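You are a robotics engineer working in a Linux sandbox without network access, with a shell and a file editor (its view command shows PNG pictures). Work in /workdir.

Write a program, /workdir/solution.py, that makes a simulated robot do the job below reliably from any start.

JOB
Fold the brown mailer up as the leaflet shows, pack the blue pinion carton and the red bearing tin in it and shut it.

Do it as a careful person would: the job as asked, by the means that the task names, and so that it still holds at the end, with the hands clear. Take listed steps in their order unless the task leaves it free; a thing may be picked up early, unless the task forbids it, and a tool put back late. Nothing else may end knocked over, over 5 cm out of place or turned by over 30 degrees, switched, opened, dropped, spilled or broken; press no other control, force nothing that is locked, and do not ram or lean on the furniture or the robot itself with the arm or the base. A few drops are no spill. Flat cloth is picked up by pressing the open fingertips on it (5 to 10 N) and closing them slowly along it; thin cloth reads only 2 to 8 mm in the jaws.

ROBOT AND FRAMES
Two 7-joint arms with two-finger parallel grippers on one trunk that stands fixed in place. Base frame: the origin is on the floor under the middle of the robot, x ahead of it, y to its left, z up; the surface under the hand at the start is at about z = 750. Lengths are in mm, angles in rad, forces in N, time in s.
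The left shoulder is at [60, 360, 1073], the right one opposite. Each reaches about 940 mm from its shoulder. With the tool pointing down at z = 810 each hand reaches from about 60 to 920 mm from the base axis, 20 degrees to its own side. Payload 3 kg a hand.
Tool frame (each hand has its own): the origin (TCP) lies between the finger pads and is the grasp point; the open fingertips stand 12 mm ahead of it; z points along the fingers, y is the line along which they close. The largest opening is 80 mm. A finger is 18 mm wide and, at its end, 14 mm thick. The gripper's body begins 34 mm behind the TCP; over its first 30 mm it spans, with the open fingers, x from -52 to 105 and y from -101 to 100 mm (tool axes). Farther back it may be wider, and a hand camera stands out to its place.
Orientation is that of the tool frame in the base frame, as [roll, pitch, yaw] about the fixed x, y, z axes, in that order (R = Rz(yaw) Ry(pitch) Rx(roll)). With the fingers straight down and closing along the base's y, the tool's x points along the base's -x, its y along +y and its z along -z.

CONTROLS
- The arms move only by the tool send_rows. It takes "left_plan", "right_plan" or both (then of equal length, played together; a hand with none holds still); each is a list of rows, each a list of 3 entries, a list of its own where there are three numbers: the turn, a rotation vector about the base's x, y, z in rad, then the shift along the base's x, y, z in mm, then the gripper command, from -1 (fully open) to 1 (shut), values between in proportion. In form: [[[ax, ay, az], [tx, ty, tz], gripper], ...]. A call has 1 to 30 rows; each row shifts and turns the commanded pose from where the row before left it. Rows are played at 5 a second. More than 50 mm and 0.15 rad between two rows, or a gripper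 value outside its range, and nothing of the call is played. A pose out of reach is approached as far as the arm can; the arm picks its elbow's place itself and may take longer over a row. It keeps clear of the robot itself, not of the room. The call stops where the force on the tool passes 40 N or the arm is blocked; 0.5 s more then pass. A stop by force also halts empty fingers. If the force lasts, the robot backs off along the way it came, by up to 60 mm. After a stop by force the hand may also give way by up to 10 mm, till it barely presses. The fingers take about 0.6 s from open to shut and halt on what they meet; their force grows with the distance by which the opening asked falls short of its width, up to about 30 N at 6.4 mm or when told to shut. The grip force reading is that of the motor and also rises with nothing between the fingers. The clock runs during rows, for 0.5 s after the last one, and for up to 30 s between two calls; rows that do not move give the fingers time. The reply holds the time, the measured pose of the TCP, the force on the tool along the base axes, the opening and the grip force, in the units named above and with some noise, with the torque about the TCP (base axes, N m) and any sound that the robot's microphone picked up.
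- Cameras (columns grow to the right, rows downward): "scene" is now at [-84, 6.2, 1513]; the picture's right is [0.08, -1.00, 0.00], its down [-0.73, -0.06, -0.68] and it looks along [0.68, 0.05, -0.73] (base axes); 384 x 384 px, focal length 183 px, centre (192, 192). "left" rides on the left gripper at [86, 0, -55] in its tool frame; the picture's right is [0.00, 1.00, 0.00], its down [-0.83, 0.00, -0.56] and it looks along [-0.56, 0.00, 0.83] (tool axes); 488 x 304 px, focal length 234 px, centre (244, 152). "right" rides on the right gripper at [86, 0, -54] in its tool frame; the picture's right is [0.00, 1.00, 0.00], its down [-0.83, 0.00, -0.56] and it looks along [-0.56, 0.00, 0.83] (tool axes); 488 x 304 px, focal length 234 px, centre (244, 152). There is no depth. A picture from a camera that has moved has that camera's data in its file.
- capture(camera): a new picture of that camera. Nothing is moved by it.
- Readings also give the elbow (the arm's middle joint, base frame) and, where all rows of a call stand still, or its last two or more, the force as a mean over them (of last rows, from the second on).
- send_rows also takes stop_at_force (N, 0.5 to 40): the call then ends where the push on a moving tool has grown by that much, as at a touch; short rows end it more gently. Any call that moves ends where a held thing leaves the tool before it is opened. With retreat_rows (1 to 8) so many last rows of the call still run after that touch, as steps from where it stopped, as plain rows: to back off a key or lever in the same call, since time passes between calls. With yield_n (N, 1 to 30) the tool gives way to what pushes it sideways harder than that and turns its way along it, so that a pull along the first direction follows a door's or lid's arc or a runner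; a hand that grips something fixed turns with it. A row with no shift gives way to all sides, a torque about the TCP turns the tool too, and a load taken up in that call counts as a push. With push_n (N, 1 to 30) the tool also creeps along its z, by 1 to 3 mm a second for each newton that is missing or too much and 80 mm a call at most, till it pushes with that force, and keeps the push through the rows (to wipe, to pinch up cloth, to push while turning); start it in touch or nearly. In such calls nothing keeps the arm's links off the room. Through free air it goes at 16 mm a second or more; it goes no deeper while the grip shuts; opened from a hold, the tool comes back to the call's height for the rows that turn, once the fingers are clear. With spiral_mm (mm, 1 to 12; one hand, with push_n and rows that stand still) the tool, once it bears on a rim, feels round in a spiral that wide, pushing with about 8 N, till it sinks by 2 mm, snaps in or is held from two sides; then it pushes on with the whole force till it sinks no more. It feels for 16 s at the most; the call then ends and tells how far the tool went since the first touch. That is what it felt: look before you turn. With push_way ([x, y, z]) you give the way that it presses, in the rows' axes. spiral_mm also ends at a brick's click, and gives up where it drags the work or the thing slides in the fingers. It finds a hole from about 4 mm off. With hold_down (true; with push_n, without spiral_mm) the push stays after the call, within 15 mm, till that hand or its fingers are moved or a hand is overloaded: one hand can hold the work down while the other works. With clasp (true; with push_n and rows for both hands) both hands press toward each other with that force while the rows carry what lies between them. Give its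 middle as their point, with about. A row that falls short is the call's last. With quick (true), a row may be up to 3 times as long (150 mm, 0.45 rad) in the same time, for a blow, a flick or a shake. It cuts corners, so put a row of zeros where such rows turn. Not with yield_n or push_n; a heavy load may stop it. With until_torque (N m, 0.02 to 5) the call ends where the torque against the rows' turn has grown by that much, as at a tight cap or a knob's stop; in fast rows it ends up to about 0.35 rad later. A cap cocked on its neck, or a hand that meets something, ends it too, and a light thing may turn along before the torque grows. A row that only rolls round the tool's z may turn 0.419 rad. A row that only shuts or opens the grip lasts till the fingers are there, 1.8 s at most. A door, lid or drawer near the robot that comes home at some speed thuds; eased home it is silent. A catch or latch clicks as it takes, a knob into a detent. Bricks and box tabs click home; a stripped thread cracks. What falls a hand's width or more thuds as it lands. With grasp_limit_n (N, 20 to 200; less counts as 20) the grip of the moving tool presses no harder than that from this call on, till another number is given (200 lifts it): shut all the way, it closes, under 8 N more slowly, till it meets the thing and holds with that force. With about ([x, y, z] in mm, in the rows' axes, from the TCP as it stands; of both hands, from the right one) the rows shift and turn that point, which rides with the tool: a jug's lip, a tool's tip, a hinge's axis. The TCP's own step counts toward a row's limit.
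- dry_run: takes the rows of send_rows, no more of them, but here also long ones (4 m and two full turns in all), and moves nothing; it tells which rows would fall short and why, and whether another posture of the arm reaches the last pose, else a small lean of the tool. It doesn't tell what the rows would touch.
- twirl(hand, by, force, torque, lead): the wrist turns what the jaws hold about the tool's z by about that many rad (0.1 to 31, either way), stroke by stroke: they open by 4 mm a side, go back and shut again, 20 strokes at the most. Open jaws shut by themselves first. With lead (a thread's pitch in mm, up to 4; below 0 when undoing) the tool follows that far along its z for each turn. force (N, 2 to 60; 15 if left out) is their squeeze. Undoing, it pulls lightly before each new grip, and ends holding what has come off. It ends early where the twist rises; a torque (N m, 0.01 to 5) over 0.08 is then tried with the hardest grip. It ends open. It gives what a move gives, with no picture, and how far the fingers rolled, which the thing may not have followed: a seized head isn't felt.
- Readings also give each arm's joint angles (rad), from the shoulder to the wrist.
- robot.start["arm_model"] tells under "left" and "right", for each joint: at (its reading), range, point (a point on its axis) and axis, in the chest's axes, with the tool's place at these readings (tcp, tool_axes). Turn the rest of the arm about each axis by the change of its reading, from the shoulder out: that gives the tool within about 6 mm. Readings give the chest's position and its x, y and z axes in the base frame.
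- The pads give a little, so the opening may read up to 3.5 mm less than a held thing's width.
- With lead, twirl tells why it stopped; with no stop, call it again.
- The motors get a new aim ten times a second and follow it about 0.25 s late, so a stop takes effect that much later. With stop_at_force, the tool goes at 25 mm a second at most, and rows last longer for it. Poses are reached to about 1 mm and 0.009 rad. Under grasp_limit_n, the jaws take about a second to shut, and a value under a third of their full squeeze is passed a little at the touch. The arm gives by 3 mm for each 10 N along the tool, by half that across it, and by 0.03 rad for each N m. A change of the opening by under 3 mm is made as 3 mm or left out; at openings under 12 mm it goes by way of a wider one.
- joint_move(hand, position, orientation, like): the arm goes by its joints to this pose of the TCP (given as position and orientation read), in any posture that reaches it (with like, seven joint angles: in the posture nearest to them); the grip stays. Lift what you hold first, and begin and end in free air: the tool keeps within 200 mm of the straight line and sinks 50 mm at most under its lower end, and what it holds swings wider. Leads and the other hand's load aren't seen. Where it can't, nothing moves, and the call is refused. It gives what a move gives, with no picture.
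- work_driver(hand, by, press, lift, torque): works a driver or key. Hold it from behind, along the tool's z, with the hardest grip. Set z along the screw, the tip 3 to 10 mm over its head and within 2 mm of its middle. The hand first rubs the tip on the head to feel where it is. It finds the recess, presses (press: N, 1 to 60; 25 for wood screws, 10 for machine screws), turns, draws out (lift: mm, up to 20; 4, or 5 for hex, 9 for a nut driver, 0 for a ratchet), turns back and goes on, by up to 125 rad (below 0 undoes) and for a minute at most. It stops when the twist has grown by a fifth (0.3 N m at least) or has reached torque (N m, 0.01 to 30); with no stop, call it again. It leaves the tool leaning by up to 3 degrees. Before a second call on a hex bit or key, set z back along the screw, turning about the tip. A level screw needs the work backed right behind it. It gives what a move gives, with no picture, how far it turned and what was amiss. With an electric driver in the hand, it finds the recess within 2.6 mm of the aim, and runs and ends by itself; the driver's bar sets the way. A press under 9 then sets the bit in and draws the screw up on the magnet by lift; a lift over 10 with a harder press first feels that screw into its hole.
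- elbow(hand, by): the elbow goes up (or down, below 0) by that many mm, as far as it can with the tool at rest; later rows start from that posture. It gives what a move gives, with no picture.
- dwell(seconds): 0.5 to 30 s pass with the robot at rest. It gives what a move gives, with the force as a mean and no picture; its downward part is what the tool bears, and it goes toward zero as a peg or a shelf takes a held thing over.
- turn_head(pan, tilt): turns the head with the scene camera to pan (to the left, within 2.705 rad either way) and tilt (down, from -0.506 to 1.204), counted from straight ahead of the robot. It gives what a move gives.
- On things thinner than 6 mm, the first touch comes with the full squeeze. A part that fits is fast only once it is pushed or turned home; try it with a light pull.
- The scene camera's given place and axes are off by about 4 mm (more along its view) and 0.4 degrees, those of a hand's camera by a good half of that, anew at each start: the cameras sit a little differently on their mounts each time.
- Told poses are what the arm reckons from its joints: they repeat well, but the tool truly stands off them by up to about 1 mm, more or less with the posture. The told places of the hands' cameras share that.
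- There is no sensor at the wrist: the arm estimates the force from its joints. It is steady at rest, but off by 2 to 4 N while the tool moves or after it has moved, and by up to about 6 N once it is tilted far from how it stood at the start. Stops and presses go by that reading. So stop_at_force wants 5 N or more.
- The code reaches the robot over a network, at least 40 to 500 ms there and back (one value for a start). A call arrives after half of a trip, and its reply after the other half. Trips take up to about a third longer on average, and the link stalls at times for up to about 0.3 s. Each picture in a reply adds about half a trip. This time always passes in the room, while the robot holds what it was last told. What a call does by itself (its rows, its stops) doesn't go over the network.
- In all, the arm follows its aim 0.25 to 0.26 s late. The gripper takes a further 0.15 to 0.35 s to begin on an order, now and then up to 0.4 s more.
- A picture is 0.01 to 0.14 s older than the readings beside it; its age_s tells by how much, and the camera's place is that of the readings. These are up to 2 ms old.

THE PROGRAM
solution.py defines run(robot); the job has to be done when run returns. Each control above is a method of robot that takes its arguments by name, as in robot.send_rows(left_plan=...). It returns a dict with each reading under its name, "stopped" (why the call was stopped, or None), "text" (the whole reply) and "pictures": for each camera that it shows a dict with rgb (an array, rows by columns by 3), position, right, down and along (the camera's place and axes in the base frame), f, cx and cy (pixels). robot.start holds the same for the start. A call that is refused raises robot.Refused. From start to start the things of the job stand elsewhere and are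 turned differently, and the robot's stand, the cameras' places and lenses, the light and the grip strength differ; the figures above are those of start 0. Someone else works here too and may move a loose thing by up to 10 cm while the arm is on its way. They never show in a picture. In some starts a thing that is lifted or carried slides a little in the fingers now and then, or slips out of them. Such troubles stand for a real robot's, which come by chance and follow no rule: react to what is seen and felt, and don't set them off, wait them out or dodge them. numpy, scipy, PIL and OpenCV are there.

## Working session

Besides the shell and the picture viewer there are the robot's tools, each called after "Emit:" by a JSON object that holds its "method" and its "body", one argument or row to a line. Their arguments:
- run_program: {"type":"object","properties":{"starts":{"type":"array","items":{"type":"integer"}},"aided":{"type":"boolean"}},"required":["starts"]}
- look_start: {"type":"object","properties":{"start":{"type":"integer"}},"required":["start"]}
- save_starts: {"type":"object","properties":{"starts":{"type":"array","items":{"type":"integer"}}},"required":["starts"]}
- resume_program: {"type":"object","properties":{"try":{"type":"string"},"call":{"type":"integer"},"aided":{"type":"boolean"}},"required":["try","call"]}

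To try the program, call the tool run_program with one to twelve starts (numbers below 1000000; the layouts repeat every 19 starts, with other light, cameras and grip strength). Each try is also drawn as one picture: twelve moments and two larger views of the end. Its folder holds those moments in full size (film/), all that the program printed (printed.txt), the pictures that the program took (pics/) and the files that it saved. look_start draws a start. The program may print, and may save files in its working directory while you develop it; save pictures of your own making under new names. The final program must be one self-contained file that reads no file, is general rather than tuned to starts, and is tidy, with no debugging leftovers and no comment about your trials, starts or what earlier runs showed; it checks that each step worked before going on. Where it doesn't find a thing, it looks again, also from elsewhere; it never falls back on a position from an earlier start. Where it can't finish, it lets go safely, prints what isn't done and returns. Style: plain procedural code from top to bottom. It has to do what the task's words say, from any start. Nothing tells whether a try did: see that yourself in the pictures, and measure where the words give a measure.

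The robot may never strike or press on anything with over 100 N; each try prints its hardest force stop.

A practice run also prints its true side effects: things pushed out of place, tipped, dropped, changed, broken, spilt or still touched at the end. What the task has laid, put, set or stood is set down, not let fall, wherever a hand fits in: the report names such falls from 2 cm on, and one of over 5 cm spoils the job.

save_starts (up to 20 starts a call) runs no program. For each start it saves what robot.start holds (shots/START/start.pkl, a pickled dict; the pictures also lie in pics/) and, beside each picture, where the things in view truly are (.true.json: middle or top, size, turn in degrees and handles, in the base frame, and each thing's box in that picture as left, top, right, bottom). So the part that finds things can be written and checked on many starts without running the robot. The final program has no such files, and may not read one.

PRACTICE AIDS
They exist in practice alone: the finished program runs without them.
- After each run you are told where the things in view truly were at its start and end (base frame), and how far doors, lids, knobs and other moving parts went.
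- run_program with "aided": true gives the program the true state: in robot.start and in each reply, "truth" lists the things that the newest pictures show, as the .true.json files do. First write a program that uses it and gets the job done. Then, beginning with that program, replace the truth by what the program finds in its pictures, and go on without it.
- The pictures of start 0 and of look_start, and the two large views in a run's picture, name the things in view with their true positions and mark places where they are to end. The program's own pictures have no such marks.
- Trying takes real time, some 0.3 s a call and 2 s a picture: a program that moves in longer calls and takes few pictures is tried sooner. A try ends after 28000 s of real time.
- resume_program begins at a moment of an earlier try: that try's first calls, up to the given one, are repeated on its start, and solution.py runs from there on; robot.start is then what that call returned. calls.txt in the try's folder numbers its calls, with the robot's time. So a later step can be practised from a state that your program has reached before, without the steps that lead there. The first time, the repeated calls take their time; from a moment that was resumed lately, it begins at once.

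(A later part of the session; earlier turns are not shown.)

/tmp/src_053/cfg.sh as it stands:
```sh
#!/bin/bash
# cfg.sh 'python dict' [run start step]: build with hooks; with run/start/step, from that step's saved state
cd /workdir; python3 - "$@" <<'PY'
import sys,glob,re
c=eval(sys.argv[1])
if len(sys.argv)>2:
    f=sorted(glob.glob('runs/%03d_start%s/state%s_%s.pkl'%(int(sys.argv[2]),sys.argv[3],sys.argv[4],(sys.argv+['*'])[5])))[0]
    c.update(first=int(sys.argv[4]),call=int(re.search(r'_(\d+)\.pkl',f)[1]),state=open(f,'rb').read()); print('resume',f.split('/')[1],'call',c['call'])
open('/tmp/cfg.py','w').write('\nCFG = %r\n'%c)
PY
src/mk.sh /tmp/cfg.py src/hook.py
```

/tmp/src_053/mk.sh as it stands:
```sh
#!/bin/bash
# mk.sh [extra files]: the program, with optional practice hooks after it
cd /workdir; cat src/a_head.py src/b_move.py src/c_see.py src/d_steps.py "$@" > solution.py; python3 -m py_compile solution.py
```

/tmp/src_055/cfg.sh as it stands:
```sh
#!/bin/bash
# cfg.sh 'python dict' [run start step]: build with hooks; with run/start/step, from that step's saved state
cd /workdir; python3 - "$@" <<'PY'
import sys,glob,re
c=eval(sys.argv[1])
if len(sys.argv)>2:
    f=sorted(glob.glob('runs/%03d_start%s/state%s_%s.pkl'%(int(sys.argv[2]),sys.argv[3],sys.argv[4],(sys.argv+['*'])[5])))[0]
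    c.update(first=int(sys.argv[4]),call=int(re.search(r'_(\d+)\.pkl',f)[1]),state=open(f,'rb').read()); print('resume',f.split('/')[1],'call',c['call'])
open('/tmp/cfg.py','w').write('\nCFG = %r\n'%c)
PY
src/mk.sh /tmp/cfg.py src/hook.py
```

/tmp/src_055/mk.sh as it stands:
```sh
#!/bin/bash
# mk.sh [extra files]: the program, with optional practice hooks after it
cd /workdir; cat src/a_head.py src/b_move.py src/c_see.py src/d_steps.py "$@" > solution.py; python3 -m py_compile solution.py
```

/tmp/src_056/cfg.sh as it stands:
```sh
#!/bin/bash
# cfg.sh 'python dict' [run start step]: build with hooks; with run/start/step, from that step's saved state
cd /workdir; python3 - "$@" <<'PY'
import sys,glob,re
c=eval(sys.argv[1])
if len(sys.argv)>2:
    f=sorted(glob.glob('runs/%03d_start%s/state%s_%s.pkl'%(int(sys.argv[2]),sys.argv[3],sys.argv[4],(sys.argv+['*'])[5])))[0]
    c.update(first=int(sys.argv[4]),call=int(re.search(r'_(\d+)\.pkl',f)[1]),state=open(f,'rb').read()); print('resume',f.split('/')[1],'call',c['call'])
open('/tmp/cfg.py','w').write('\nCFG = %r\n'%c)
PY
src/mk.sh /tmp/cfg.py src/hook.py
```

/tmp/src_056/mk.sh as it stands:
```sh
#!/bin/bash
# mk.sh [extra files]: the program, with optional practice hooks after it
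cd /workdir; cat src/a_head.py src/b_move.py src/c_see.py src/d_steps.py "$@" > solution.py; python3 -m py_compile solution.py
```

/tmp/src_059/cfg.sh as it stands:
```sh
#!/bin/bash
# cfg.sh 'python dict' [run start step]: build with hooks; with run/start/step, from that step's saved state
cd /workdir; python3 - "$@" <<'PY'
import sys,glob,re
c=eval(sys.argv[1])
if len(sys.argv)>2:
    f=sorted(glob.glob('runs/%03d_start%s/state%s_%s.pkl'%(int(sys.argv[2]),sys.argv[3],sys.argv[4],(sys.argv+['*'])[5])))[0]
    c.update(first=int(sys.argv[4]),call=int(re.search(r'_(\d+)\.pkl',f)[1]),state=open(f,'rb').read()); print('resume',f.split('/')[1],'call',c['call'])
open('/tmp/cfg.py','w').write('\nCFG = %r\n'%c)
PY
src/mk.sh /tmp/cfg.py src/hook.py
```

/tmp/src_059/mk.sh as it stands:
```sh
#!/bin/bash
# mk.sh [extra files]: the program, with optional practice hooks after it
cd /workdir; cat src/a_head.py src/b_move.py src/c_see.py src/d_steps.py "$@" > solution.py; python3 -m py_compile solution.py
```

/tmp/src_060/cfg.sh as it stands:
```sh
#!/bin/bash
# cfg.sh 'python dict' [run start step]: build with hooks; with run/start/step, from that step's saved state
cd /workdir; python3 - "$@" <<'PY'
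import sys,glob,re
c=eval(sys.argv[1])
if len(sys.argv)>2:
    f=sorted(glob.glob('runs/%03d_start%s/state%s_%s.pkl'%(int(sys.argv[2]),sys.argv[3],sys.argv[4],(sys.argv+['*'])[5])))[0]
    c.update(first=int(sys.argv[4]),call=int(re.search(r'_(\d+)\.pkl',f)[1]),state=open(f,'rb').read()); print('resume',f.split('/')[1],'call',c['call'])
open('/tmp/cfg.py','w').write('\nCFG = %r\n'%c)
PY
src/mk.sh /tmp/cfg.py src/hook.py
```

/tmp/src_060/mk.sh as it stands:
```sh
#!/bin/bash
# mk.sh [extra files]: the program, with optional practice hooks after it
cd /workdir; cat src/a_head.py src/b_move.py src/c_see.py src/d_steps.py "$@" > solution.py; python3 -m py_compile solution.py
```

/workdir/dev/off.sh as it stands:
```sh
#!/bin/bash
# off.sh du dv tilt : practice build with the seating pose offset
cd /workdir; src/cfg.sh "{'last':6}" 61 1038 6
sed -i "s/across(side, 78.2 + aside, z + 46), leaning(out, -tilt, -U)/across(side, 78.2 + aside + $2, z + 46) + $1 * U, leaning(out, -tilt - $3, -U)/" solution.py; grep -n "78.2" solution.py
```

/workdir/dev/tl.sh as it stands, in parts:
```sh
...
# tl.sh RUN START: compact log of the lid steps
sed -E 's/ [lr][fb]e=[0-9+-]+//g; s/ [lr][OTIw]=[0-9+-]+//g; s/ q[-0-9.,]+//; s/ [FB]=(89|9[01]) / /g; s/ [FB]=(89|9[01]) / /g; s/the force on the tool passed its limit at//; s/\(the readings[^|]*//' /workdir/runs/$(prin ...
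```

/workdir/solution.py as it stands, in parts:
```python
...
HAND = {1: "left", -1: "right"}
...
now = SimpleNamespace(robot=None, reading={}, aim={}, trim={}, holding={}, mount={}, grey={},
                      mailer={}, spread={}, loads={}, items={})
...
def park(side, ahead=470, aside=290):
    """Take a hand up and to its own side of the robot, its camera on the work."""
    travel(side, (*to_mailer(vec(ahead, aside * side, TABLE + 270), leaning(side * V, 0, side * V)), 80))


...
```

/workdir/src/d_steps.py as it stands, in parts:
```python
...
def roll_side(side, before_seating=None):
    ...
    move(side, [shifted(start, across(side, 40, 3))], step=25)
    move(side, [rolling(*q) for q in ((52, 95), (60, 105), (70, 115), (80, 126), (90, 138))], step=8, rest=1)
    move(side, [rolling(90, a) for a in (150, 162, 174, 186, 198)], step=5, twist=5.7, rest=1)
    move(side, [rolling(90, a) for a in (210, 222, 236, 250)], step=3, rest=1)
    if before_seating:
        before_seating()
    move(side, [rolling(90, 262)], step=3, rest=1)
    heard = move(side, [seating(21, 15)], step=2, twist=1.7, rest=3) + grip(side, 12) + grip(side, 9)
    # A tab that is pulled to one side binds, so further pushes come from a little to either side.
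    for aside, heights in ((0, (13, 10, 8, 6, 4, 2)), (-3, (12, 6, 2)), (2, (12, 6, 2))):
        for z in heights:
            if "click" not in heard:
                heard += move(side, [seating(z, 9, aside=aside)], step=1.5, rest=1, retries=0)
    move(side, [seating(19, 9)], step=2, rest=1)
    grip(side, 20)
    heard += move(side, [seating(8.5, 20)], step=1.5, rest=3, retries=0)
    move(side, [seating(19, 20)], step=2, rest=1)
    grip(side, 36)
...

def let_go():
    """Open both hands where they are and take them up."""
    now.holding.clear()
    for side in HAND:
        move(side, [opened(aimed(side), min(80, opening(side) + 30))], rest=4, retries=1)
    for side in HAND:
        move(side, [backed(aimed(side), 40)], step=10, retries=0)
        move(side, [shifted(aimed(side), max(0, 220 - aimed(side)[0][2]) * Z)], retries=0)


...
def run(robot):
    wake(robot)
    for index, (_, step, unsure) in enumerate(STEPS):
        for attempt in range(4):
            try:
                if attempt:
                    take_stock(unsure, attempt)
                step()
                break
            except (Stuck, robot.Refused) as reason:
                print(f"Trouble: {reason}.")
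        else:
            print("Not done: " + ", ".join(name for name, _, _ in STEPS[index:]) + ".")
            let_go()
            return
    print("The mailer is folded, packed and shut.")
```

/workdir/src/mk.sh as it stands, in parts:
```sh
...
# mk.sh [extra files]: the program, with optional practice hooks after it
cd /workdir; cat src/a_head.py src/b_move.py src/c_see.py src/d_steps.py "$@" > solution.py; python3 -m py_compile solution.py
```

Emit:
{"method": "resume_program", "body": {
  "try": "061_start1038",
  "call": 191,
  "aided": true
}}

```text
start 1038: the program ran to its end; ended at 481 s after 77 calls; force stops 0; side effects: none; picture: runs/064_start1038/film.png
truly, at the start (base frame, mm): brown mailer middle [439.0, -45.0, 751.0], turned -79.0 degrees; blue pinion carton middle [525.0, 243.0, 759.0], turned -1.0 degrees; brown mailer inside top [443.0, -44.0, 753.0], turned -79.0 degrees; red bearing tin middle [568.0, -238.0, 758.0], turned -78.0 degrees; brown mailer left back ear middle [498.0, 71.0, 751.0], turned to 0.0 degrees (shut 90.0, open 0.0); brown mailer left inner wall middle [404.0, 133.0, 751.0], turned to -0.0 degrees (shut 90.0, open 0.0); brown mailer left lid wing middle [580.0, 79.0, 751.0], turned to 0.0 degrees (shut 90.0, open 0.0); brown mailer left wall top middle [411.0, 100.0, 751.0], turned to -0.0 degrees (shut 90.0, open 0.0); brown mailer left outer wall middle [417.0, 67.0, 751.0], turned to -0.0 degrees (shut 90.0, open 0.0); brown mailer back wall middle [520.0, -29.0, 751.0], turned to -0.0 degrees (shut 90.0, open 0.0); brown mailer lid middle [598.0, -14.0, 751.0], turned to -0.0 degrees (shut 90.0, open 0.0); brown mailer left front ear middle [340.0, 41.0, 751.0], turned to -0.0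 degrees (shut 90.0, open 0.0); yellow club t-shirt middle [511.0, 412.0, 802.0], its own corners (two of the hem, then the upper outer ends) [[631.0, 433.0, 805.0], [628.0, 368.0, 800.0], [541.0, 341.0, 801.0], [545.0, 484.0, 803.0]], the middle of its top edge [636.0, 412.0, 799.0], 27% lying open; brown mailer tuck flap middle [674.0, 1.0, 751.0], turned to -0.0 degrees (shut 90.0, open 0.0); folded yellow club t-shirt middle [531.0, 419.0, 781.0], turned -89.0 degrees; folded yellow club t-shirt middle [529.0, 411.0, 760.0], turned -91.0 degrees
truly, at the end (base frame, mm): brown mailer middle [470.0, -21.0, 751.0], turned -89.0 degrees; blue pinion carton middle [525.0, 243.0, 759.0], turned -1.0 degrees; brown mailer inside top [474.0, -21.0, 753.0], turned -89.0 degrees; red bearing tin middle [568.0, -238.0, 758.0], turned -78.0 degrees; brown mailer left wall top middle [469.0, 59.0, 812.0], turned to 93.1 degrees (shut 90.0, open 0.0); brown mailer left inner wall middle [469.0, 55.0, 782.0], turned to 86.2 degrees (shut 90.0, open 0.0); brown mailer left back ear middle [499.0, 60.0, 781.0], turned to 89.4 degrees (shut 90.0, open 0.0); brown mailer left front ear middle [439.0, 59.0, 781.0], turned to 89.4 degrees (shut 90.0, open 0.0); brown mailer left lid wing middle [561.0, 74.0, 845.0], turned to -1.2 degrees (shut 90.0, open 0.0); brown mailer lid middle [562.0, -20.0, 845.0], turned to -46.4 degrees (shut 90.0, open 0.0); brown mailer back wall middle [523.0, -20.0, 782.0], turned to 87.7 degrees (shut 90.0, open 0.0); brown mailer front wall middle [418.0, -22.0, 782.0], turned to 88.2 degrees (shut 90.0, open 0.0); brown mailer right lid wing middle [563.0, -114.0, 845.0], turned to -1.1 degrees (shut 90.0, open 0.0); brown mailer tuck flap middle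 [612.0, -19.0, 902.0], turned to 20.5 degrees (shut 90.0, open 0.0); brown mailer right back ear middle [501.0, -103.0, 781.0], turned to 83.7 degrees (shut 90.0, open 0.0); brown mailer right front ear middle [441.0, -104.0, 781.0], turned to 81.7 degrees (shut 90.0, open 0.0)
truly, parts that move: brown mailer left back ear turns from 90 (shut) to 0 (open) degrees: 0 at the start, 0 to 90.4 on the way, 89.4 at the end; brown mailer left inner wall turns from 90 (shut) to 0 (open) degrees: -0 at the start, -0 to 154.3 on the way, 86.2 at the end; brown mailer left lid wing turns from 90 (shut) to 0 (open) degrees: 0 at the start, -1.3 to 0 on the way, -1.2 at the end; brown mailer left wall top turns from 90 (shut) to 0 (open) degrees: -0 at the start, -0 to 94.2 on the way, 93.1 at the end; brown mailer left outer wall turns from 90 (shut) to 0 (open) degrees: -0 at the start, -0.1 to 90.5 on the way, 89.5 at the end; brown mailer back wall turns from 90 (shut) to 0 (open) degrees: -0 at the start, -0 to 87.7 on the way, 87.7 at the end; brown mailer lid turns from 90 (shut) to 0 (open) degrees: -0 at the start, -47.3 to -0 on the way, -46.4 at the end; brown mailer left front ear turns from 90 (shut) to 0 (open) degrees: -0 at the start, -0 to 90.2 on the way, 89.4 at the end
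The mailer is folded, packed and shut.
```

```bash
cd /workdir; grep -E "roll_side|STUCK" runs/064_start1038/log.txt | tail -n +8 | sed -E 's/ (lfe|lbe|rfe|rbe|L|t)=-?[0-9]+//g; s/ q[-0-9.,]+//; s/stopped in row.{20}//; s/\(the read.*\| F/F/' | cut -c1-200; dev/off.sh 0 -5 0
```

```text
247 roll_side l p[ 0. 76. 41.] F[ 1. -7.  1.] g16 H13 | F=88 B=86 lO=90 lT=37 lI=129 | [-1. -1.  1.] y0 t0
248 roll_side l p[ 0. 83. 34.] F[ 1. -2.  1.] g15 H4 STOP held thing left the tool; the commanded pose is now the measured one | F=88 B=87 lO=90 lT=51 lI=123 | [-2.  5.  2.] y0 t0
249 roll_side r p[  2. -83.  70.] F[-1.  1. 12.] g43 | F=88 B=87 lO=90 lT=50 lI=123 | [-2.  5.  2.] y0 t0
250 roll_side l p[ 0. 84. 34.] F[ 1. -6.  1.] g15 H12 | F=88 B=87 lO=90 lT=52 lI=124 | [-2.  5.  2.] y0 t0
251 roll_side l p[ 1. 85. 36.] F[-0. -3.  1.] g9 H4 STOP held thing left the tool; the commanded pose is now the measured one | F=88 B=87 lO=90 lT=58 lI=122 | [-2.  5.  3.] y-1 t1
252 roll_side r p[  1. -83.  70.] F[-1.  1. 12.] g43 | F=88 B=87 lO=90 lT=58 lI=121 | [-2.  5.  3.] y0 t1
253 roll_side l p[ 0. 85. 34.] F[ 0. -3.  3.] g9 H12 | F=88 B=87 lO=90 lT=59 lI=120 | [-2.  5.  2.] y0 t1
254 roll_side l p[-0. 85. 32.] F[ 0. -4.  2.] g11 H12 | F=88 B=87 lO=90 lT=60 lI=120 | [-2.  5.  1.] y0 t0
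255 roll_side l p[ 0. 85. 32.] F[-5.  1. 20.] g11 H12 | F=88 B=87 lO=90 lT=62 lI=118 | [-2.  5.  1.] y0 t0
256 roll_side l p[ 0. 85. 32.] F[-7.  3. 26.] g11 H12 | F=88 B=87 lO=90 lT=67 lI=112 | [-2.  5.  1.] y0 t0
257 roll_side l p[ 1. 85. 30.] F[-6.  3. 29.] g11 H11 | F=88 B=88 lO=90 lT=81 lI=99 | [-2.  5.  1.] y0 t0 heard: click
258 roll_side l p[ 0. 85. 30.] F[ 1. -3.  3.] g11 H13 | F=88 B=88 lO=90 lT=82 lI=98 | [-2.  5.  1.] y0 t0
259 roll_side l p[-0. 85. 30.] F[ 0. -2.  2.] g20 H13 | F=88 B=88 lO=90 lT=82 lI=97 | [-2.  5.  1.] y0 t0
260 roll_side l p[-0. 84. 29.] F[-6.  2. 23.] g20 H13 | F=88 B=88 lO=90 lT=94 lI=86 | [-2.  5.  1.] y0 t0
261 roll_side l p[-1. 85. 30.] F[ 1. -4. -1.] g20 H14 | F=88 B=88 lO=90 lT=93 lI=86 | [-2.  5.  1.] y0 t0
262 roll_side l p[-1. 85. 31.] F[ 1. -4. -1.] g36 H13 | F=88 B=88 lO=90 lT=93 lI=86 | [-2.  5.  1.] y0 t0
263 roll_side l p[ -1.  82. 111.] F[ 1. -3. -2.] g36 H13 | B=88 lO=90 lT=93 lI=86 | [-2.  5.  1.] y0 t0
resume 061_start1038 call 191
1292:        return put((0, 0, -34), across(side, 78.2 + aside + -5, z + 46) + 0 * U, leaning(out, -tilt - 0, -U), gap)
```

Emit:
{"method": "resume_program", "body": {
  "try": "061_start1038",
  "call": 191,
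  "aided": true
}}

```text
start 1038: the program ran to its end; ended at 483 s after 77 calls; force stops 0; side effects: none; picture: runs/065_start1038/film.png
truly, at the start (base frame, mm): brown mailer middle [439.0, -45.0, 751.0], turned -79.0 degrees; blue pinion carton middle [525.0, 243.0, 759.0], turned -1.0 degrees; brown mailer inside top [443.0, -44.0, 753.0], turned -79.0 degrees; red bearing tin middle [568.0, -238.0, 758.0], turned -78.0 degrees; brown mailer left back ear middle [498.0, 71.0, 751.0], turned to 0.0 degrees (shut 90.0, open 0.0); brown mailer left inner wall middle [404.0, 133.0, 751.0], turned to -0.0 degrees (shut 90.0, open 0.0); brown mailer left lid wing middle [580.0, 79.0, 751.0], turned to 0.0 degrees (shut 90.0, open 0.0); brown mailer left wall top middle [411.0, 100.0, 751.0], turned to -0.0 degrees (shut 90.0, open 0.0); brown mailer left outer wall middle [417.0, 67.0, 751.0], turned to -0.0 degrees (shut 90.0, open 0.0); brown mailer back wall middle [520.0, -29.0, 751.0], turned to -0.0 degrees (shut 90.0, open 0.0); brown mailer lid middle [598.0, -14.0, 751.0], turned to -0.0 degrees (shut 90.0, open 0.0); brown mailer left front ear middle [340.0, 41.0, 751.0], turned to -0.0 degrees (shut 90.0, open 0.0); yellow club t-shirt middle [511.0, 412.0, 802.0], its own corners (two of the hem, then the upper outer ends) [[631.0, 433.0, 805.0], [628.0, 368.0, 800.0], [541.0, 341.0, 801.0], [545.0, 484.0, 803.0]], the middle of its top edge [636.0, 412.0, 799.0], 27% lying open; brown mailer tuck flap middle [674.0, 1.0, 751.0], turned to -0.0 degrees (shut 90.0, open 0.0); folded yellow club t-shirt middle [531.0, 419.0, 781.0], turned -89.0 degrees; folded yellow club t-shirt middle [529.0, 411.0, 760.0], turned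 -91.0 degrees
truly, at the end (base frame, mm): brown mailer middle [470.0, -28.0, 751.0], turned -89.0 degrees; blue pinion carton middle [525.0, 243.0, 759.0], turned -1.0 degrees; brown mailer inside top [474.0, -28.0, 753.0], turned -89.0 degrees; red bearing tin middle [568.0, -238.0, 758.0], turned -78.0 degrees; brown mailer left wall top middle [469.0, 53.0, 812.0], turned to 93.3 degrees (shut 90.0, open 0.0); brown mailer left inner wall middle [469.0, 49.0, 782.0], turned to 86.1 degrees (shut 90.0, open 0.0); brown mailer left back ear middle [499.0, 53.0, 781.0], turned to 89.4 degrees (shut 90.0, open 0.0); brown mailer left front ear middle [439.0, 52.0, 781.0], turned to 89.4 degrees (shut 90.0, open 0.0); brown mailer left lid wing middle [560.0, 68.0, 845.0], turned to -1.2 degrees (shut 90.0, open 0.0); brown mailer lid middle [561.0, -26.0, 845.0], turned to -46.4 degrees (shut 90.0, open 0.0); brown mailer back wall middle [523.0, -27.0, 782.0], turned to 87.7 degrees (shut 90.0, open 0.0); brown mailer front wall middle [418.0, -28.0, 782.0], turned to 88.4 degrees (shut 90.0, open 0.0); brown mailer right lid wing middle [563.0, -120.0, 845.0], turned to -1.1 degrees (shut 90.0, open 0.0); brown mailer tuck flap middle [611.0, -25.0, 902.0], turned to 20.5 degrees (shut 90.0, open 0.0); brown mailer right back ear middle [501.0, -107.0, 781.0], turned to 88.7 degrees (shut 90.0, open 0.0); brown mailer right front ear middle [441.0, -110.0, 781.0], turned to 85.8 degrees (shut 90.0, open 0.0)
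truly, parts that move: brown mailer left back ear turns from 90 (shut) to 0 (open) degrees: 0 at the start, 0 to 90.4 on the way, 89.4 at the end; brown mailer left inner wall turns from 90 (shut) to 0 (open) degrees: -0 at the start, -0 to 154.2 on the way, 86.1 at the end; brown mailer left lid wing turns from 90 (shut) to 0 (open) degrees: 0 at the start, -1.3 to 0 on the way, -1.2 at the end; brown mailer left wall top turns from 90 (shut) to 0 (open) degrees: -0 at the start, -0 to 94.1 on the way, 93.3 at the end; brown mailer left outer wall turns from 90 (shut) to 0 (open) degrees: -0 at the start, -0.1 to 90.5 on the way, 89.5 at the end; brown mailer back wall turns from 90 (shut) to 0 (open) degrees: -0 at the start, -0 to 87.7 on the way, 87.7 at the end; brown mailer lid turns from 90 (shut) to 0 (open) degrees: -0 at the start, -47.3 to -0 on the way, -46.4 at the end; brown mailer left front ear turns from 90 (shut) to 0 (open) degrees: -0 at the start, -0 to 90.6 on the way, 89.4 at the end
The mailer is folded, packed and shut.
```

```bash
cd /workdir; grep -E "roll_side|STUCK" runs/065_start1038/log.txt | tail -n +8 | sed -E 's/ (lfe|lbe|rfe|rbe|L|t)=-?[0-9]+//g; s/ q[-0-9.,]+//; s/stopped in row.{20}//; s/\(the read.*\| F/F/' | cut -c1-200
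```

```text
247 roll_side l p[ 0. 77. 42.] F[ 2. -1.  1.] g15 H5 STOP held thing left the tool; the commanded pose is now the measured one | F=88 B=86 lO=90 lT=42 lI=127 | [-2. -0.  1.] y0 t0
248 roll_side r p[  2. -83.  70.] F[-2. -1. 15.] g43 | F=88 B=86 lO=90 lT=42 lI=127 | [-2. -0.  1.] y0 t0
249 roll_side l p[ 0. 77. 41.] F[ 2. -4.  2.] g15 H15 | F=88 B=86 lO=90 lT=42 lI=127 | [-2. -0.  1.] y0 t0
250 roll_side l p[ 1. 78. 36.] F[-1. -3.  1.] g15 H6 STOP held thing left the tool; the commanded pose is now the measured one | F=88 B=86 lO=90 lT=49 lI=124 | [-2. -0.  2.] y0 t0
251 roll_side r p[  2. -83.  70.] F[-1. -2. 16.] g43 | F=88 B=86 lO=90 lT=49 lI=124 | [-2. -0.  2.] y0 t0
252 roll_side l p[ 1. 78. 36.] F[-1.  1.  5.] g15 H16 | F=88 B=86 lO=90 lT=49 lI=124 | [-2. -0.  1.] y0 t0
253 roll_side l p[ 1. 78. 35.] F[-1.  4.  5.] g14 H16 | F=88 B=86 lO=90 lT=52 lI=123 | [-2. -0.  1.] y0 t0
254 roll_side l p[ 1. 79. 35.] F[-4.  6.  6.] g11 H16 | F=88 B=86 lO=90 lT=58 lI=121 | [-2. -1.  1.] y0 t0
255 roll_side l p[ 1. 79. 33.] F[-4.  8. 17.] g10 H16 | F=88 B=86 lO=90 lT=60 lI=119 | [-2. -1.  1.] y0 t0
256 roll_side l p[ 2. 78. 32.] F[-4.  9. 22.] g11 H15 | F=88 B=86 lO=90 lT=69 lI=111 | [-1. -1.  1.] y0 t0
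257 roll_side l p[ 2. 78. 30.] F[-6.  9. 24.] g11 H16 | F=88 B=87 lO=90 lT=80 lI=100 | [-1. -1.  1.] y0 t0 heard: click
258 roll_side l p[ 1. 78. 31.] F[ 0.  3. -1.] g11 H16 | F=88 B=87 lO=90 lT=83 lI=97 | [-2. -2.  2.] y0 t0
259 roll_side l p[ 1. 76. 31.] F[ 0. -1. -0.] g20 H16 | F=88 B=87 lO=90 lT=82 lI=98 | [-2. -2.  1.] y0 t0
260 roll_side l p[ 1. 74. 29.] F[-3. -0. 19.] g20 H15 | F=88 B=87 lO=90 lT=94 lI=86 | [-2. -2.  1.] y0 t0
261 roll_side l p[ 0. 76. 32.] F[-1. -1. -2.] g20 H16 | F=88 B=87 lO=90 lT=93 lI=86 | [-2. -2.  1.] y0 t0
262 roll_side l p[ 0. 76. 32.] F[-1. -1. -2.] g36 H16 | F=88 B=87 lO=90 lT=93 lI=86 | [-2. -2.  1.] y0 t0
263 roll_side l p[  0.  72. 113.] F[-0. -3. -1.] g36 H17 | B=87 lO=90 lT=93 lI=86 | [-2. -2.  1.] y0 t0
```

```bash
cd /workdir; python3 - <<'E'
p='src/d_steps.py'
s=open(p).read()
def rep(a,b):
    global s
    assert s.count(a)==1,a
    s=s.replace(a,b)
rep("    # A tab that is pulled to one side binds, so further pushes come from a little to either side.\n",
    "    # If the tab does not click, push again from a little to either side.\n")
rep('''    let_go()
    for side in HAND:
        park(side, now.mailer["x"] + (0, 70, -40)[attempt - 1], 290 - 25 * attempt)
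''','''    ahead, aside = ((0, 265), (70, 240), (-40, 215))[(attempt - 1) % 3]
    let_go()
    for side in HAND:
        park(side, now.mailer["x"] + ahead, aside)
''')
rep("        for attempt in range(4):\n            try:","        for attempt in range(6):\n            try:")
open(p,'w').write(s)
E
diff /tmp/src_060/d_steps.py src/d_steps.py; src/cfg.sh "{'last':7}" 61 1038 6; sed -i 's/((0, (13, 10, 8, 6, 4, 2)), (-3, (12, 6, 2)), (2, (12, 6, 2)))/((0, (13, 10, 8)), (-3, (12, 6, 2) if side < 0 else (12, 9)), (2, (12, 6, 2)))/' solution.py; grep -n "for aside" solution.py
```

```text
555,556c555,556
<     def seating(z, gap, tilt=6):
<         return put((0, 0, -34), across(side, 78.2, z + 46), leaning(out, -tilt, -U), gap)
---
>     def seating(z, gap, tilt=6, aside=0):
>         return put((0, 0, -34), across(side, 78.2 + aside, z + 46), leaning(out, -tilt, -U), gap)
570,572c570,574
<     for z in (13, 10, 8, 6, 4, 2, 12, 2):
<         if "click" not in heard:
<             heard += move(side, [seating(z, 9)], step=1.5, rest=1, retries=0)
---
>     # If the tab does not click, push again from a little to either side.
>     for aside, heights in ((0, (13, 10, 8, 6, 4, 2)), (-3, (12, 6, 2)), (2, (12, 6, 2))):
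>         for z in heights:
>             if "click" not in heard:
>                 heard += move(side, [seating(z, 9, aside=aside)], step=1.5, rest=1, retries=0)
890a893
>     ahead, aside = ((0, 265), (70, 240), (-40, 215))[(attempt - 1) % 3]
893c896
<         park(side, now.mailer["x"] + (0, 70, -40)[attempt - 1], 290 - 25 * attempt)
---
>         park(side, now.mailer["x"] + ahead, aside)
926c929
<         for attempt in range(4):
---
>         for attempt in range(6):
resume 061_start1038 call 191
1307:    for aside, heights in ((0, (13, 10, 8)), (-3, (12, 6, 2) if side < 0 else (12, 9)), (2, (12, 6, 2))):
```

Emit:
{"method": "resume_program", "body": {
  "try": "061_start1038",
  "call": 191,
  "aided": true
}}

```text
start 1038: the program ran to its end; ended at 617 s after 150 calls; force stops 0; side effects: none; picture: runs/066_start1038/film.png
truly, at the start (base frame, mm): brown mailer middle [439.0, -45.0, 751.0], turned -79.0 degrees; blue pinion carton middle [525.0, 243.0, 759.0], turned -1.0 degrees; brown mailer inside top [443.0, -44.0, 753.0], turned -79.0 degrees; red bearing tin middle [568.0, -238.0, 758.0], turned -78.0 degrees; brown mailer left back ear middle [498.0, 71.0, 751.0], turned to 0.0 degrees (shut 90.0, open 0.0); brown mailer left inner wall middle [404.0, 133.0, 751.0], turned to -0.0 degrees (shut 90.0, open 0.0); brown mailer left lid wing middle [580.0, 79.0, 751.0], turned to 0.0 degrees (shut 90.0, open 0.0); brown mailer left wall top middle [411.0, 100.0, 751.0], turned to -0.0 degrees (shut 90.0, open 0.0); brown mailer left outer wall middle [417.0, 67.0, 751.0], turned to -0.0 degrees (shut 90.0, open 0.0); brown mailer back wall middle [520.0, -29.0, 751.0], turned to -0.0 degrees (shut 90.0, open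 0.0); brown mailer lid middle [598.0, -14.0, 751.0], turned to -0.0 degrees (shut 90.0, open 0.0); brown mailer left front ear middle [340.0, 41.0, 751.0], turned to -0.0 degrees (shut 90.0, open 0.0); yellow club t-shirt middle [511.0, 412.0, 802.0], its own corners (two of the hem, then the upper outer ends) [[631.0, 433.0, 805.0], [628.0, 368.0, 800.0], [541.0, 341.0, 801.0], [545.0, 484.0, 803.0]], the middle of its top edge [636.0, 412.0, 799.0], 27% lying open; brown mailer tuck flap middle [674.0, 1.0, 751.0], turned to -0.0 degrees (shut 90.0, open 0.0); folded yellow club t-shirt middle [531.0, 419.0, 781.0], turned -89.0 degrees; folded yellow club t-shirt middle [529.0, 411.0, 760.0], turned -91.0 degrees
truly, at the end (base frame, mm): brown mailer middle [469.0, -27.0, 751.0], turned -90.0 degrees; blue pinion carton middle [525.0, 243.0, 759.0], turned -1.0 degrees; brown mailer inside top [473.0, -27.0, 753.0], turned -90.0 degrees; red bearing tin middle [568.0, -238.0, 758.0], turned -78.0 degrees; brown mailer right lid wing middle [559.0, -121.0, 846.0], turned to -1.4 degrees (shut 90.0, open 0.0); brown mailer left lid wing middle [558.0, 68.0, 846.0], turned to -1.1 degrees (shut 90.0, open 0.0); brown mailer right wall top middle [470.0, -107.0, 812.0], turned to 93.0 degrees (shut 90.0, open 0.0); brown mailer left wall top middle [469.0, 53.0, 812.0], turned to 92.6 degrees (shut 90.0, open 0.0); brown mailer right outer wall middle [470.0, -110.0, 782.0], turned to 89.5 degrees (shut 90.0, open 0.0); brown mailer right back ear middle [499.0, -107.0, 781.0], turned to 89.4 degrees (shut 90.0, open 0.0); brown mailer left outer wall middle [469.0, 57.0, 782.0], turned to 89.5 degrees (shut 90.0, open 0.0); brown mailer left back ear middle [498.0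, 53.0, 781.0], turned to 89.4 degrees (shut 90.0, open 0.0); brown mailer right inner wall middle [470.0, -103.0, 782.0], turned to 86.3 degrees (shut 90.0, open 0.0); brown mailer left inner wall middle [469.0, 50.0, 783.0], turned to 86.7 degrees (shut 90.0, open 0.0); brown mailer right front ear middle [441.0, -107.0, 781.0], turned to 89.4 degrees (shut 90.0, open 0.0); brown mailer left front ear middle [440.0, 53.0, 781.0], turned to 89.4 degrees (shut 90.0, open 0.0)
truly, parts that move: brown mailer left back ear turns from 90 (shut) to 0 (open) degrees: 0 at the start, 0 to 90.4 on the way, 89.4 at the end; brown mailer left inner wall turns from 90 (shut) to 0 (open) degrees: -0 at the start, -0 to 154.2 on the way, 86.7 at the end; brown mailer left lid wing turns from 90 (shut) to 0 (open) degrees: 0 at the start, -1.3 to 0 on the way, -1.1 at the end; brown mailer left wall top turns from 90 (shut) to 0 (open) degrees: -0 at the start, -0 to 94.4 on the way, 92.6 at the end; brown mailer left outer wall turns from 90 (shut) to 0 (open) degrees: -0 at the start, -0.1 to 90.5 on the way, 89.5 at the end; brown mailer back wall turns from 90 (shut) to 0 (open) degrees: -0 at the start, -0 to 89.2 on the way, 89.2 at the end; brown mailer lid turns from 90 (shut) to 0 (open) degrees: -0 at the start, -47.3 to -0 on the way, -46.5 at the end; brown mailer left front ear turns from 90 (shut) to 0 (open) degrees: -0 at the start, -0 to 90.5 on the way, 89.4 at the end
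The mailer is folded, packed and shut.
```

```bash
cd /workdir; grep -E "roll_side.* g(9|1[0-2]|20|21) |STUCK" runs/066_start1038/log.txt | sed -E 's/ (lfe|lbe|rfe|rbe|L|t)=-?[0-9]+//g; s/ q[-0-9.,]+//; s/stopped in row.{20}//; s/\(the read.*\| F/F/' | cut -c1-200
```

```text
254 roll_side l p[ 0. 83. 34.] F[-2.  0.  3.] g10 H15 | F=88 B=87 lO=90 lT=59 lI=121 | [-1.  3.  1.] y0 t0
255 roll_side l p[ 0. 83. 33.] F[-8.  5. 21.] g10 H14 | F=88 B=87 lO=90 lT=60 lI=119 | [-1.  2.  1.] y0 t0
256 roll_side l p[ 1. 82. 33.] F[-9.  7. 26.] g10 H14 | F=88 B=87 lO=90 lT=61 lI=119 | [-1.  2.  1.] y0 t0
257 roll_side l p[ 1. 82. 32.] F[-10.   8.  31.] g10 H14 | F=88 B=87 lO=90 lT=64 lI=116 | [-1.  2.  1.] y0 t0
258 roll_side l p[ 1. 82. 32.] F[-6. 10. 22.] g10 H14 | F=88 B=87 lO=90 lT=64 lI=115 | [-1.  2.  1.] y0 t0
259 roll_side l p[ 1. 82. 32.] F[-8. 12. 30.] g10 H14 | F=88 B=87 lO=90 lT=66 lI=114 | [-1.  2.  1.] y0 t0
260 roll_side l p[ 1. 82. 32.] F[-4.  1. 20.] g10 H14 | F=88 B=87 lO=90 lT=66 lI=114 | [-1.  2.  1.] y-1 t0
261 roll_side l p[ 1. 82. 32.] F[-8.  4. 32.] g10 H14 | F=88 B=87 lO=90 lT=68 lI=112 | [-1.  2.  1.] y-1 t0
262 roll_side l p[ 1. 82. 29.] F[-9.  3. 36.] g10 H14 | F=88 B=87 lO=90 lT=94 lI=86 | [-1.  2.  1.] y-1 t0 heard: click
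263 roll_side l p[ 0. 82. 31.] F[ 0. -3. -0.] g10 H15 | F=88 B=87 lO=90 lT=94 lI=86 | [-2.  2.  2.] y0 t1
264 roll_side l p[ 0. 82. 32.] F[-1. -3. -0.] g20 H15 | F=88 B=87 lO=90 lT=93 lI=87 | [-2.  2.  1.] y0 t0
265 roll_side l p[ 1. 81. 29.] F[-8.  2. 20.] g20 H14 | F=88 B=87 lO=90 lT=94 lI=86 | [-2.  2.  1.] y0 t0
266 roll_side l p[ 0. 82. 31.] F[ 0. -3. -1.] g20 H15 | F=88 B=87 lO=90 lT=93 lI=86 | [-2.  2.  1.] y0 t0
324 roll_side r p[  0. -81.  34.] F[-0.  2.  4.] g9 STOP  held thing left the tool; the commanded pose is now the measured one | F=90 B=88 lO=90 lT=93 lI=87 rO=90 rT=57 rI=123 | [-3. -1.  2.] y-0 t0
325 roll_side r p[  0. -82.  34.] F[-0.  2.  5.] g9 | F=90 B=88 lO=90 lT=93 lI=87 rO=90 rT=58 rI=121 | [-3. -1.  2.] y-0 t0
326 roll_side r p[  0. -82.  33.] F[-0.  2.  2.] g10 | F=90 B=88 lO=90 lT=93 lI=87 rO=90 rT=60 rI=120 | [-3. -2.  2.] y-0 t0
327 roll_side r p[  1. -82.  33.] F[-3. -2. 18.] g10 | F=90 B=88 lO=90 lT=93 lI=87 rO=90 rT=61 rI=119 | [-3. -1.  1.] y-0 t0
328 roll_side r p[  1. -82.  32.] F[-6. -3. 25.] g11 | F=90 B=88 lO=90 lT=93 lI=87 rO=90 rT=71 rI=109 | [-3. -1.  2.] y-0 t0
329 roll_side r p[  1. -82.  31.] F[-6. -3. 26.] g11 | F=90 B=88 lO=90 lT=93 lI=87 rO=90 rT=80 rI=100 | [-3. -1.  2.] y-0 t0 heard: click
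330 roll_side r p[  0. -82.  31.] F[-0.  1.  2.] g11 | F=90 B=89 lO=90 lT=93 lI=87 rO=90 rT=81 rI=100 | [-3. -1.  2.] y-0 t0
331 roll_side r p[  0. -82.  31.] F[-0.  1.  1.] g20 | F=90 B=89 lO=90 lT=93 lI=87 rO=90 rT=79 rI=100 | [-3. -1.  1.] y-0 t0
332 roll_side r p[  1. -80.  29.] F[-4.  1. 20.] g20 | F=90 B=89 lO=90 lT=93 lI=87 rO=90 rT=94 rI=86 | [-3. -1.  1.] y-0 t0
333 roll_side r p[ -0. -82.  32.] F[0. 0. 0.] g20 | F=90 B=89 lO=90 lT=93 lI=87 rO=90 rT=93 rI=86 | [-4. -2.  1.] y-0 t0
```

```bash
cd /workdir; src/mk.sh; cp solution.py /tmp/final_d.py; cp -r src /tmp/src_066; grep -n -E "CFG|truth|pickle|open\(|log\(" solution.py | head; awk 'length>120' solution.py | wc -l; python3 -m pyflakes solution.py 2>&1 | head; grep -n "#" solution.py | grep -v -- "-----" | cut -c1-160; diff /tmp/final_c.py solution.py | wc -l
```

```text
478:    r, g, b = np.moveaxis(np.log(cv2.GaussianBlur(np.float32(rgb), (0, 0), 0.8) + 4), 2, 0)
495:    pic.light = np.log(cv2.GaussianBlur(np.float32(pic.rgb).mean(axis=2), (0, 0), 0.7) + 6)
0
python3.13: No module named pyflakes
19:# What the program knows: readings, commanded poses, camera corrections and the state of the things.
142:# An item's shape is its coloured part, which begins at the height base; swing is how far its turn matters.
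174:# A pose is (TCP, tool axes, opening of the fingers).
1306:    # If the tab does not click, push again from a little to either side.
1447:# From here on, lid is the lid's direction (90 upright, 180 shut) and tuck its fold against the lid.
1647:# Each step with the folds that it may leave anywhere within a range if it goes wrong.
26
```

Emit:
{"method": "run_program", "body": {
  "starts": [1039,1040,1041,1042,1043,1044,1045,1046,1047,1048]
}}

```text
start 1039: the program ran to its end; ended at 845 s after 481 calls; force stops 3, the hardest at 40 N; side effects: none; picture: runs/067_start1039/film.png
truly, at the start (base frame, mm): brown mailer middle [474.0, -69.0, 751.0], turned -83.0 degrees; blue pinion carton middle [568.0, 216.0, 759.0], turned -15.0 degrees; brown mailer inside top [478.0, -68.0, 753.0], turned -83.0 degrees; red bearing tin middle [614.0, -249.0, 758.0], turned -67.0 degrees; brown mailer right wall top middle [493.0, -215.0, 751.0], turned to -0.0 degrees (shut 90.0, open 0.0); brown mailer right inner wall middle [497.0, -248.0, 751.0], turned to -0.0 degrees (shut 90.0, open 0.0); brown mailer right outer wall middle [488.0, -182.0, 751.0], turned to -0.0 degrees (shut 90.0, open 0.0); brown mailer right front ear middle [407.0, -181.0, 751.0], turned to -0.0 degrees (shut 90.0, open 0.0); brown mailer right back ear middle [567.0, -160.0, 751.0], turned to 0.0 degrees (shut 90.0, open 0.0); brown mailer front wall middle [393.0, -79.0, 751.0], turned to 0.0 degrees (shut 90.0, open 0.0); brown mailer left inner wall middle [451.0, 111.0, 751.0], turned to -0.0 degrees (shut 90.0, open 0.0); brown mailer back wall middle [555.0, -58.0, 751.0], turned to -0.0 degrees (shut 90.0, open 0.0); brown mailer right lid wing middle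 [647.0, -142.0, 751.0], turned to 0.0 degrees (shut 90.0, open 0.0); brown mailer left wall top middle [455.0, 78.0, 751.0], turned to -0.0 degrees (shut 90.0, open 0.0); yellow club t-shirt middle [561.0, 412.0, 802.0], its own corners (two of the hem, then the upper outer ends) [[681.0, 433.0, 805.0], [678.0, 368.0, 800.0], [591.0, 342.0, 801.0], [595.0, 484.0, 803.0]], the middle of its top edge [686.0, 412.0, 799.0], 27% lying open; instruction sheet middle [435.0, -450.0, 750.0], its own corners [[323.0, -387.0, 750.0], [338.0, -535.0, 750.0], [547.0, -513.0, 750.0], [532.0, -365.0, 750.0]], 100% lying open
truly, at the end (base frame, mm): brown mailer left wall top middle [477.0, 26.0, 812.0], turned to 92.1 degrees (shut 90.0, open 0.0); brown mailer right wall top middle [475.0, -134.0, 812.0], turned to 92.3 degrees (shut 90.0, open 0.0); brown mailer left outer wall middle [477.0, 30.0, 782.0], turned to 89.5 degrees (shut 90.0, open 0.0); brown mailer left lid wing middle [478.0, 17.0, 788.0], turned to 92.3 degrees (shut 90.0, open 0.0); brown mailer right outer wall middle [475.0, -137.0, 782.0], turned to 89.6 degrees (shut 90.0, open 0.0); brown mailer right lid wing middle [476.0, -125.0, 788.0], turned to 92.0 degrees (shut 90.0, open 0.0); brown mailer left inner wall middle [477.0, 22.0, 783.0], turned to 87.2 degrees (shut 90.0, open 0.0); brown mailer right inner wall middle [475.0, -130.0, 783.0], turned to 87.0 degrees (shut 90.0, open 0.0); brown mailer lid middle [476.0, -54.0, 810.0], turned to 91.5 degrees (shut 90.0, open 0.0); brown mailer back wall middle [527.0, -55.0, 782.0], turned to 91.1 degrees (shut 90.0, open 0.0); brown mailer front wall middle [424.0, -53.0, 782.0], turned to 89.2 degrees (shut 90.0, open 0.0); instruction sheet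 middle [435.0, -450.0, 750.0], its own corners [[323.0, -387.0, 750.0], [338.0, -535.0, 750.0], [547.0, -513.0, 750.0], [532.0, -365.0, 750.0]], 100% lying open; yellow club t-shirt middle [561.0, 412.0, 802.0], its own corners (two of the hem, then the upper outer ends) [[681.0, 433.0, 805.0], [678.0, 368.0, 800.0], [591.0, 342.0, 801.0], [595.0, 484.0, 803.0]], the middle of its top edge [686.0, 412.0, 799.0], 27% lying open; folded yellow club t-shirt middle [579.0, 411.0, 760.0], turned -91.0 degrees; parts scale middle [715.0, -550.0, 759.0], turned -90.0 degrees
truly, parts that move: brown mailer right wall top turns from 90 (shut) to 0 (open) degrees: -0 at the start, -0 to 94.2 on the way, 92.3 at the end; brown mailer right inner wall turns from 90 (shut) to 0 (open) degrees: -0 at the start, -0 to 154.3 on the way, 87 at the end; brown mailer right outer wall turns from 90 (shut) to 0 (open) degrees: -0 at the start, -0 to 90.5 on the way, 89.6 at the end; brown mailer right front ear turns from 90 (shut) to 0 (open) degrees: -0 at the start, -0 to 153.4 on the way, 89.4 at the end; brown mailer right back ear turns from 90 (shut) to 0 (open) degrees: 0 at the start, 0 to 156.1 on the way, 89.4 at the end; brown mailer front wall turns from 90 (shut) to 0 (open) degrees: 0 at the start, 0 to 128 on the way, 89.2 at the end; brown mailer left inner wall turns from 90 (shut) to 0 (open) degrees: -0 at the start, -0 to 154.1 on the way, 87.2 at the end; brown mailer back wall turns from 90 (shut) to 0 (open) degrees: -0 at the start, -0 to 132.5 on the way, 91.1 at the end
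The mailer is folded, packed and shut.

start 1040: the program ran to its end; ended at 883 s after 474 calls; force stops 3, the hardest at 40 N; side effects: none; picture: runs/067_start1040/film.png
truly, at the start (base frame, mm): brown mailer middle [470.0, 34.0, 751.0], turned -114.0 degrees; blue pinion carton middle [681.0, 211.0, 759.0], turned 5.0 degrees; brown mailer inside top [474.0, 32.0, 753.0], turned -114.0 degrees; red bearing tin middle [623.0, -252.0, 758.0], turned -63.0 degrees; brown mailer right lid wing middle [580.0, -119.0, 751.0], turned to 0.0 degrees (shut 90.0, open 0.0); brown mailer right back ear middle [501.0, -93.0, 751.0], turned to 0.0 degrees (shut 90.0, open 0.0); brown mailer lid middle [618.0, -33.0, 751.0], turned to -0.0 degrees (shut 90.0, open 0.0); brown mailer tuck flap middle [688.0, -65.0, 751.0], turned to -0.0 degrees (shut 90.0, open 0.0); brown mailer left front ear middle [439.0, 160.0, 751.0], turned to -0.0 degrees (shut 90.0, open 0.0); brown mailer left inner wall middle [544.0, 199.0, 751.0], turned to -0.0 degrees (shut 90.0, open 0.0); brown mailer back wall middle [545.0, 0.0, 751.0], turned to -0.0 degrees (shut 90.0, open 0.0); brown mailer left wall top middle [531.0, 168.0, 751.0], turned to -0.0 degrees (shut 90.0, open 0.0); brown mailer right outer wall middle [423.0, -70.0, 751.0], turned to -0.0 degrees (shut 90.0, open 0.0); brown mailer right inner wall middle [396.0, -131.0, 751.0], turned to -0.0 degrees (shut 90.0, open 0.0); brown mailer left outer wall middle [517.0, 138.0, 751.0], turned to -0.0 degrees (shut 90.0, open 0.0); yellow club t-shirt middle [611.0, 412.0, 802.0], its own corners (two of the hem, then the upper outer ends) [[731.0, 433.0, 805.0], [728.0, 368.0, 800.0], [641.0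, 342.0, 801.0], [645.0, 484.0, 803.0]], the middle of its top edge [736.0, 412.0, 799.0], 27% lying open
truly, at the end (base frame, mm): brown mailer right wall top middle [477.0, -138.0, 812.0], turned to 91.9 degrees (shut 90.0, open 0.0); brown mailer left wall top middle [471.0, 23.0, 812.0], turned to 91.2 degrees (shut 90.0, open 0.0); brown mailer right outer wall middle [477.0, -141.0, 782.0], turned to 89.6 degrees (shut 90.0, open 0.0); brown mailer right lid wing middle [478.0, -127.0, 788.0], turned to 94.9 degrees (shut 90.0, open 0.0); brown mailer left lid wing middle [473.0, 14.0, 788.0], turned to 90.1 degrees (shut 90.0, open 0.0); brown mailer left outer wall middle [471.0, 26.0, 782.0], turned to 89.5 degrees (shut 90.0, open 0.0); brown mailer right inner wall middle [477.0, -134.0, 783.0], turned to 87.4 degrees (shut 90.0, open 0.0); brown mailer left inner wall middle [471.0, 19.0, 783.0], turned to 88.1 degrees (shut 90.0, open 0.0); brown mailer lid middle [475.0, -57.0, 810.0], turned to 91.5 degrees (shut 90.0, open 0.0); brown mailer back wall middle [525.0, -56.0, 782.0], turned to 91.0 degrees (shut 90.0, open 0.0); brown mailer front wall middle [422.0, -59.0, 782.0], turned to 89.3 degrees (shut 90.0, open 0.0); instruction sheet middle [485.0, -450.0, 750.0], its own corners [[373.0, -387.0, 750.0], [388.0, -535.0, 750.0], [597.0, -513.0, 750.0], [582.0, -365.0, 750.0]], 100% lying open; yellow club t-shirt middle [611.0, 412.0, 802.0], its own corners (two of the hem, then the upper outer ends) [[731.0, 433.0, 805.0], [728.0, 368.0, 800.0], [641.0, 342.0, 801.0], [645.0, 484.0, 803.0]], the middle of its top edge [736.0, 412.0, 799.0], 27% lying open; folded yellow club t-shirt middle [629.0, 411.0, 760.0], turned -91.0 degrees
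truly, parts that move: brown mailer right lid wing turns from 90 (shut) to 0 (open) degrees: 0 at the start, -5.3 to 165.3 on the way, 94.9 at the end; brown mailer right back ear turns from 90 (shut) to 0 (open) degrees: 0 at the start, 0 to 155.3 on the way, 89.4 at the end; brown mailer lid turns from 90 (shut) to 0 (open) degrees: -0 at the start, -83.5 to 91.5 on the way, 91.5 at the end; brown mailer tuck flap turns from 90 (shut) to 0 (open) degrees: -0 at the start, -6.3 to 111.2 on the way, 88.1 at the end; brown mailer left front ear turns from 90 (shut) to 0 (open) degrees: -0 at the start, -0 to 152.1 on the way, 89.4 at the end; brown mailer left inner wall turns from 90 (shut) to 0 (open) degrees: -0 at the start, -0 to 154.4 on the way, 88.1 at the end; brown mailer back wall turns from 90 (shut) to 0 (open) degrees: -0 at the start, -0 to 132 on the way, 91 at the end; brown mailer left wall top turns from 90 (shut) to 0 (open) degrees: -0 at the start, -0 to 94 on the way, 91.2 at the end
The mailer is folded, packed and shut.

start 1041: the program ran to its end; ended at 948 s after 474 calls; force stops 1, the hardest at 40 N; side effects: none; picture: runs/067_start1041/film.png
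truly, at the start (base frame, mm): brown mailer middle [512.0, 77.0, 751.0], turned -108.0 degrees; blue pinion carton middle [643.0, 332.0, 759.0], turned 18.0 degrees; brown mailer inside top [516.0, 76.0, 753.0], turned -108.0 degrees; red bearing tin middle [667.0, -140.0, 758.0], turned -75.0 degrees; yellow club t-shirt middle [611.0, 512.0, 802.0], its own corners (two of the hem, then the upper outer ends) [[731.0, 533.0, 805.0], [728.0, 468.0, 800.0], [641.0, 441.0, 801.0], [645.0, 584.0, 803.0]], the middle of its top edge [736.0, 512.0, 799.0], 27% lying open; brown mailer right wall top middle [467.0, -64.0, 751.0], turned to -0.0 degrees (shut 90.0, open 0.0); brown mailer right inner wall middle [457.0, -96.0, 751.0], turned to -0.0 degrees (shut 90.0, open 0.0); brown mailer right outer wall middle [478.0, -32.0, 751.0], turned to -0.0 degrees (shut 90.0, open 0.0); brown mailer left inner wall middle [567.0, 249.0, 751.0], turned to -0.0 degrees (shut 90.0, open 0.0); brown mailer right back ear middle [558.0, -45.0, 751.0], turned to 0.0 degrees (shut 90.0, open 0.0); brown mailer left wall top middle [557.0, 218.0, 751.0], turned to -0.0 degrees (shut 90.0, open 0.0); brown mailer right front ear middle [404.0, 3.0, 751.0], turned to -0.0 degrees (shut 90.0, open 0.0); brown mailer left front ear middle [466.0, 199.0, 751.0], turned to -0.0 degrees (shut 90.0, open 0.0); brown mailer left outer wall middle [547.0, 185.0, 751.0], turned to -0.0 degrees (shut 90.0, open 0.0); folded yellow club t-shirt middle [629.0, 511.0, 760.0], turned -91.0 degrees; brown mailer right lid wing middle [639.0, -62.0, 751.0], turned to 0.0 degrees (shut 90.0, open 0.0)
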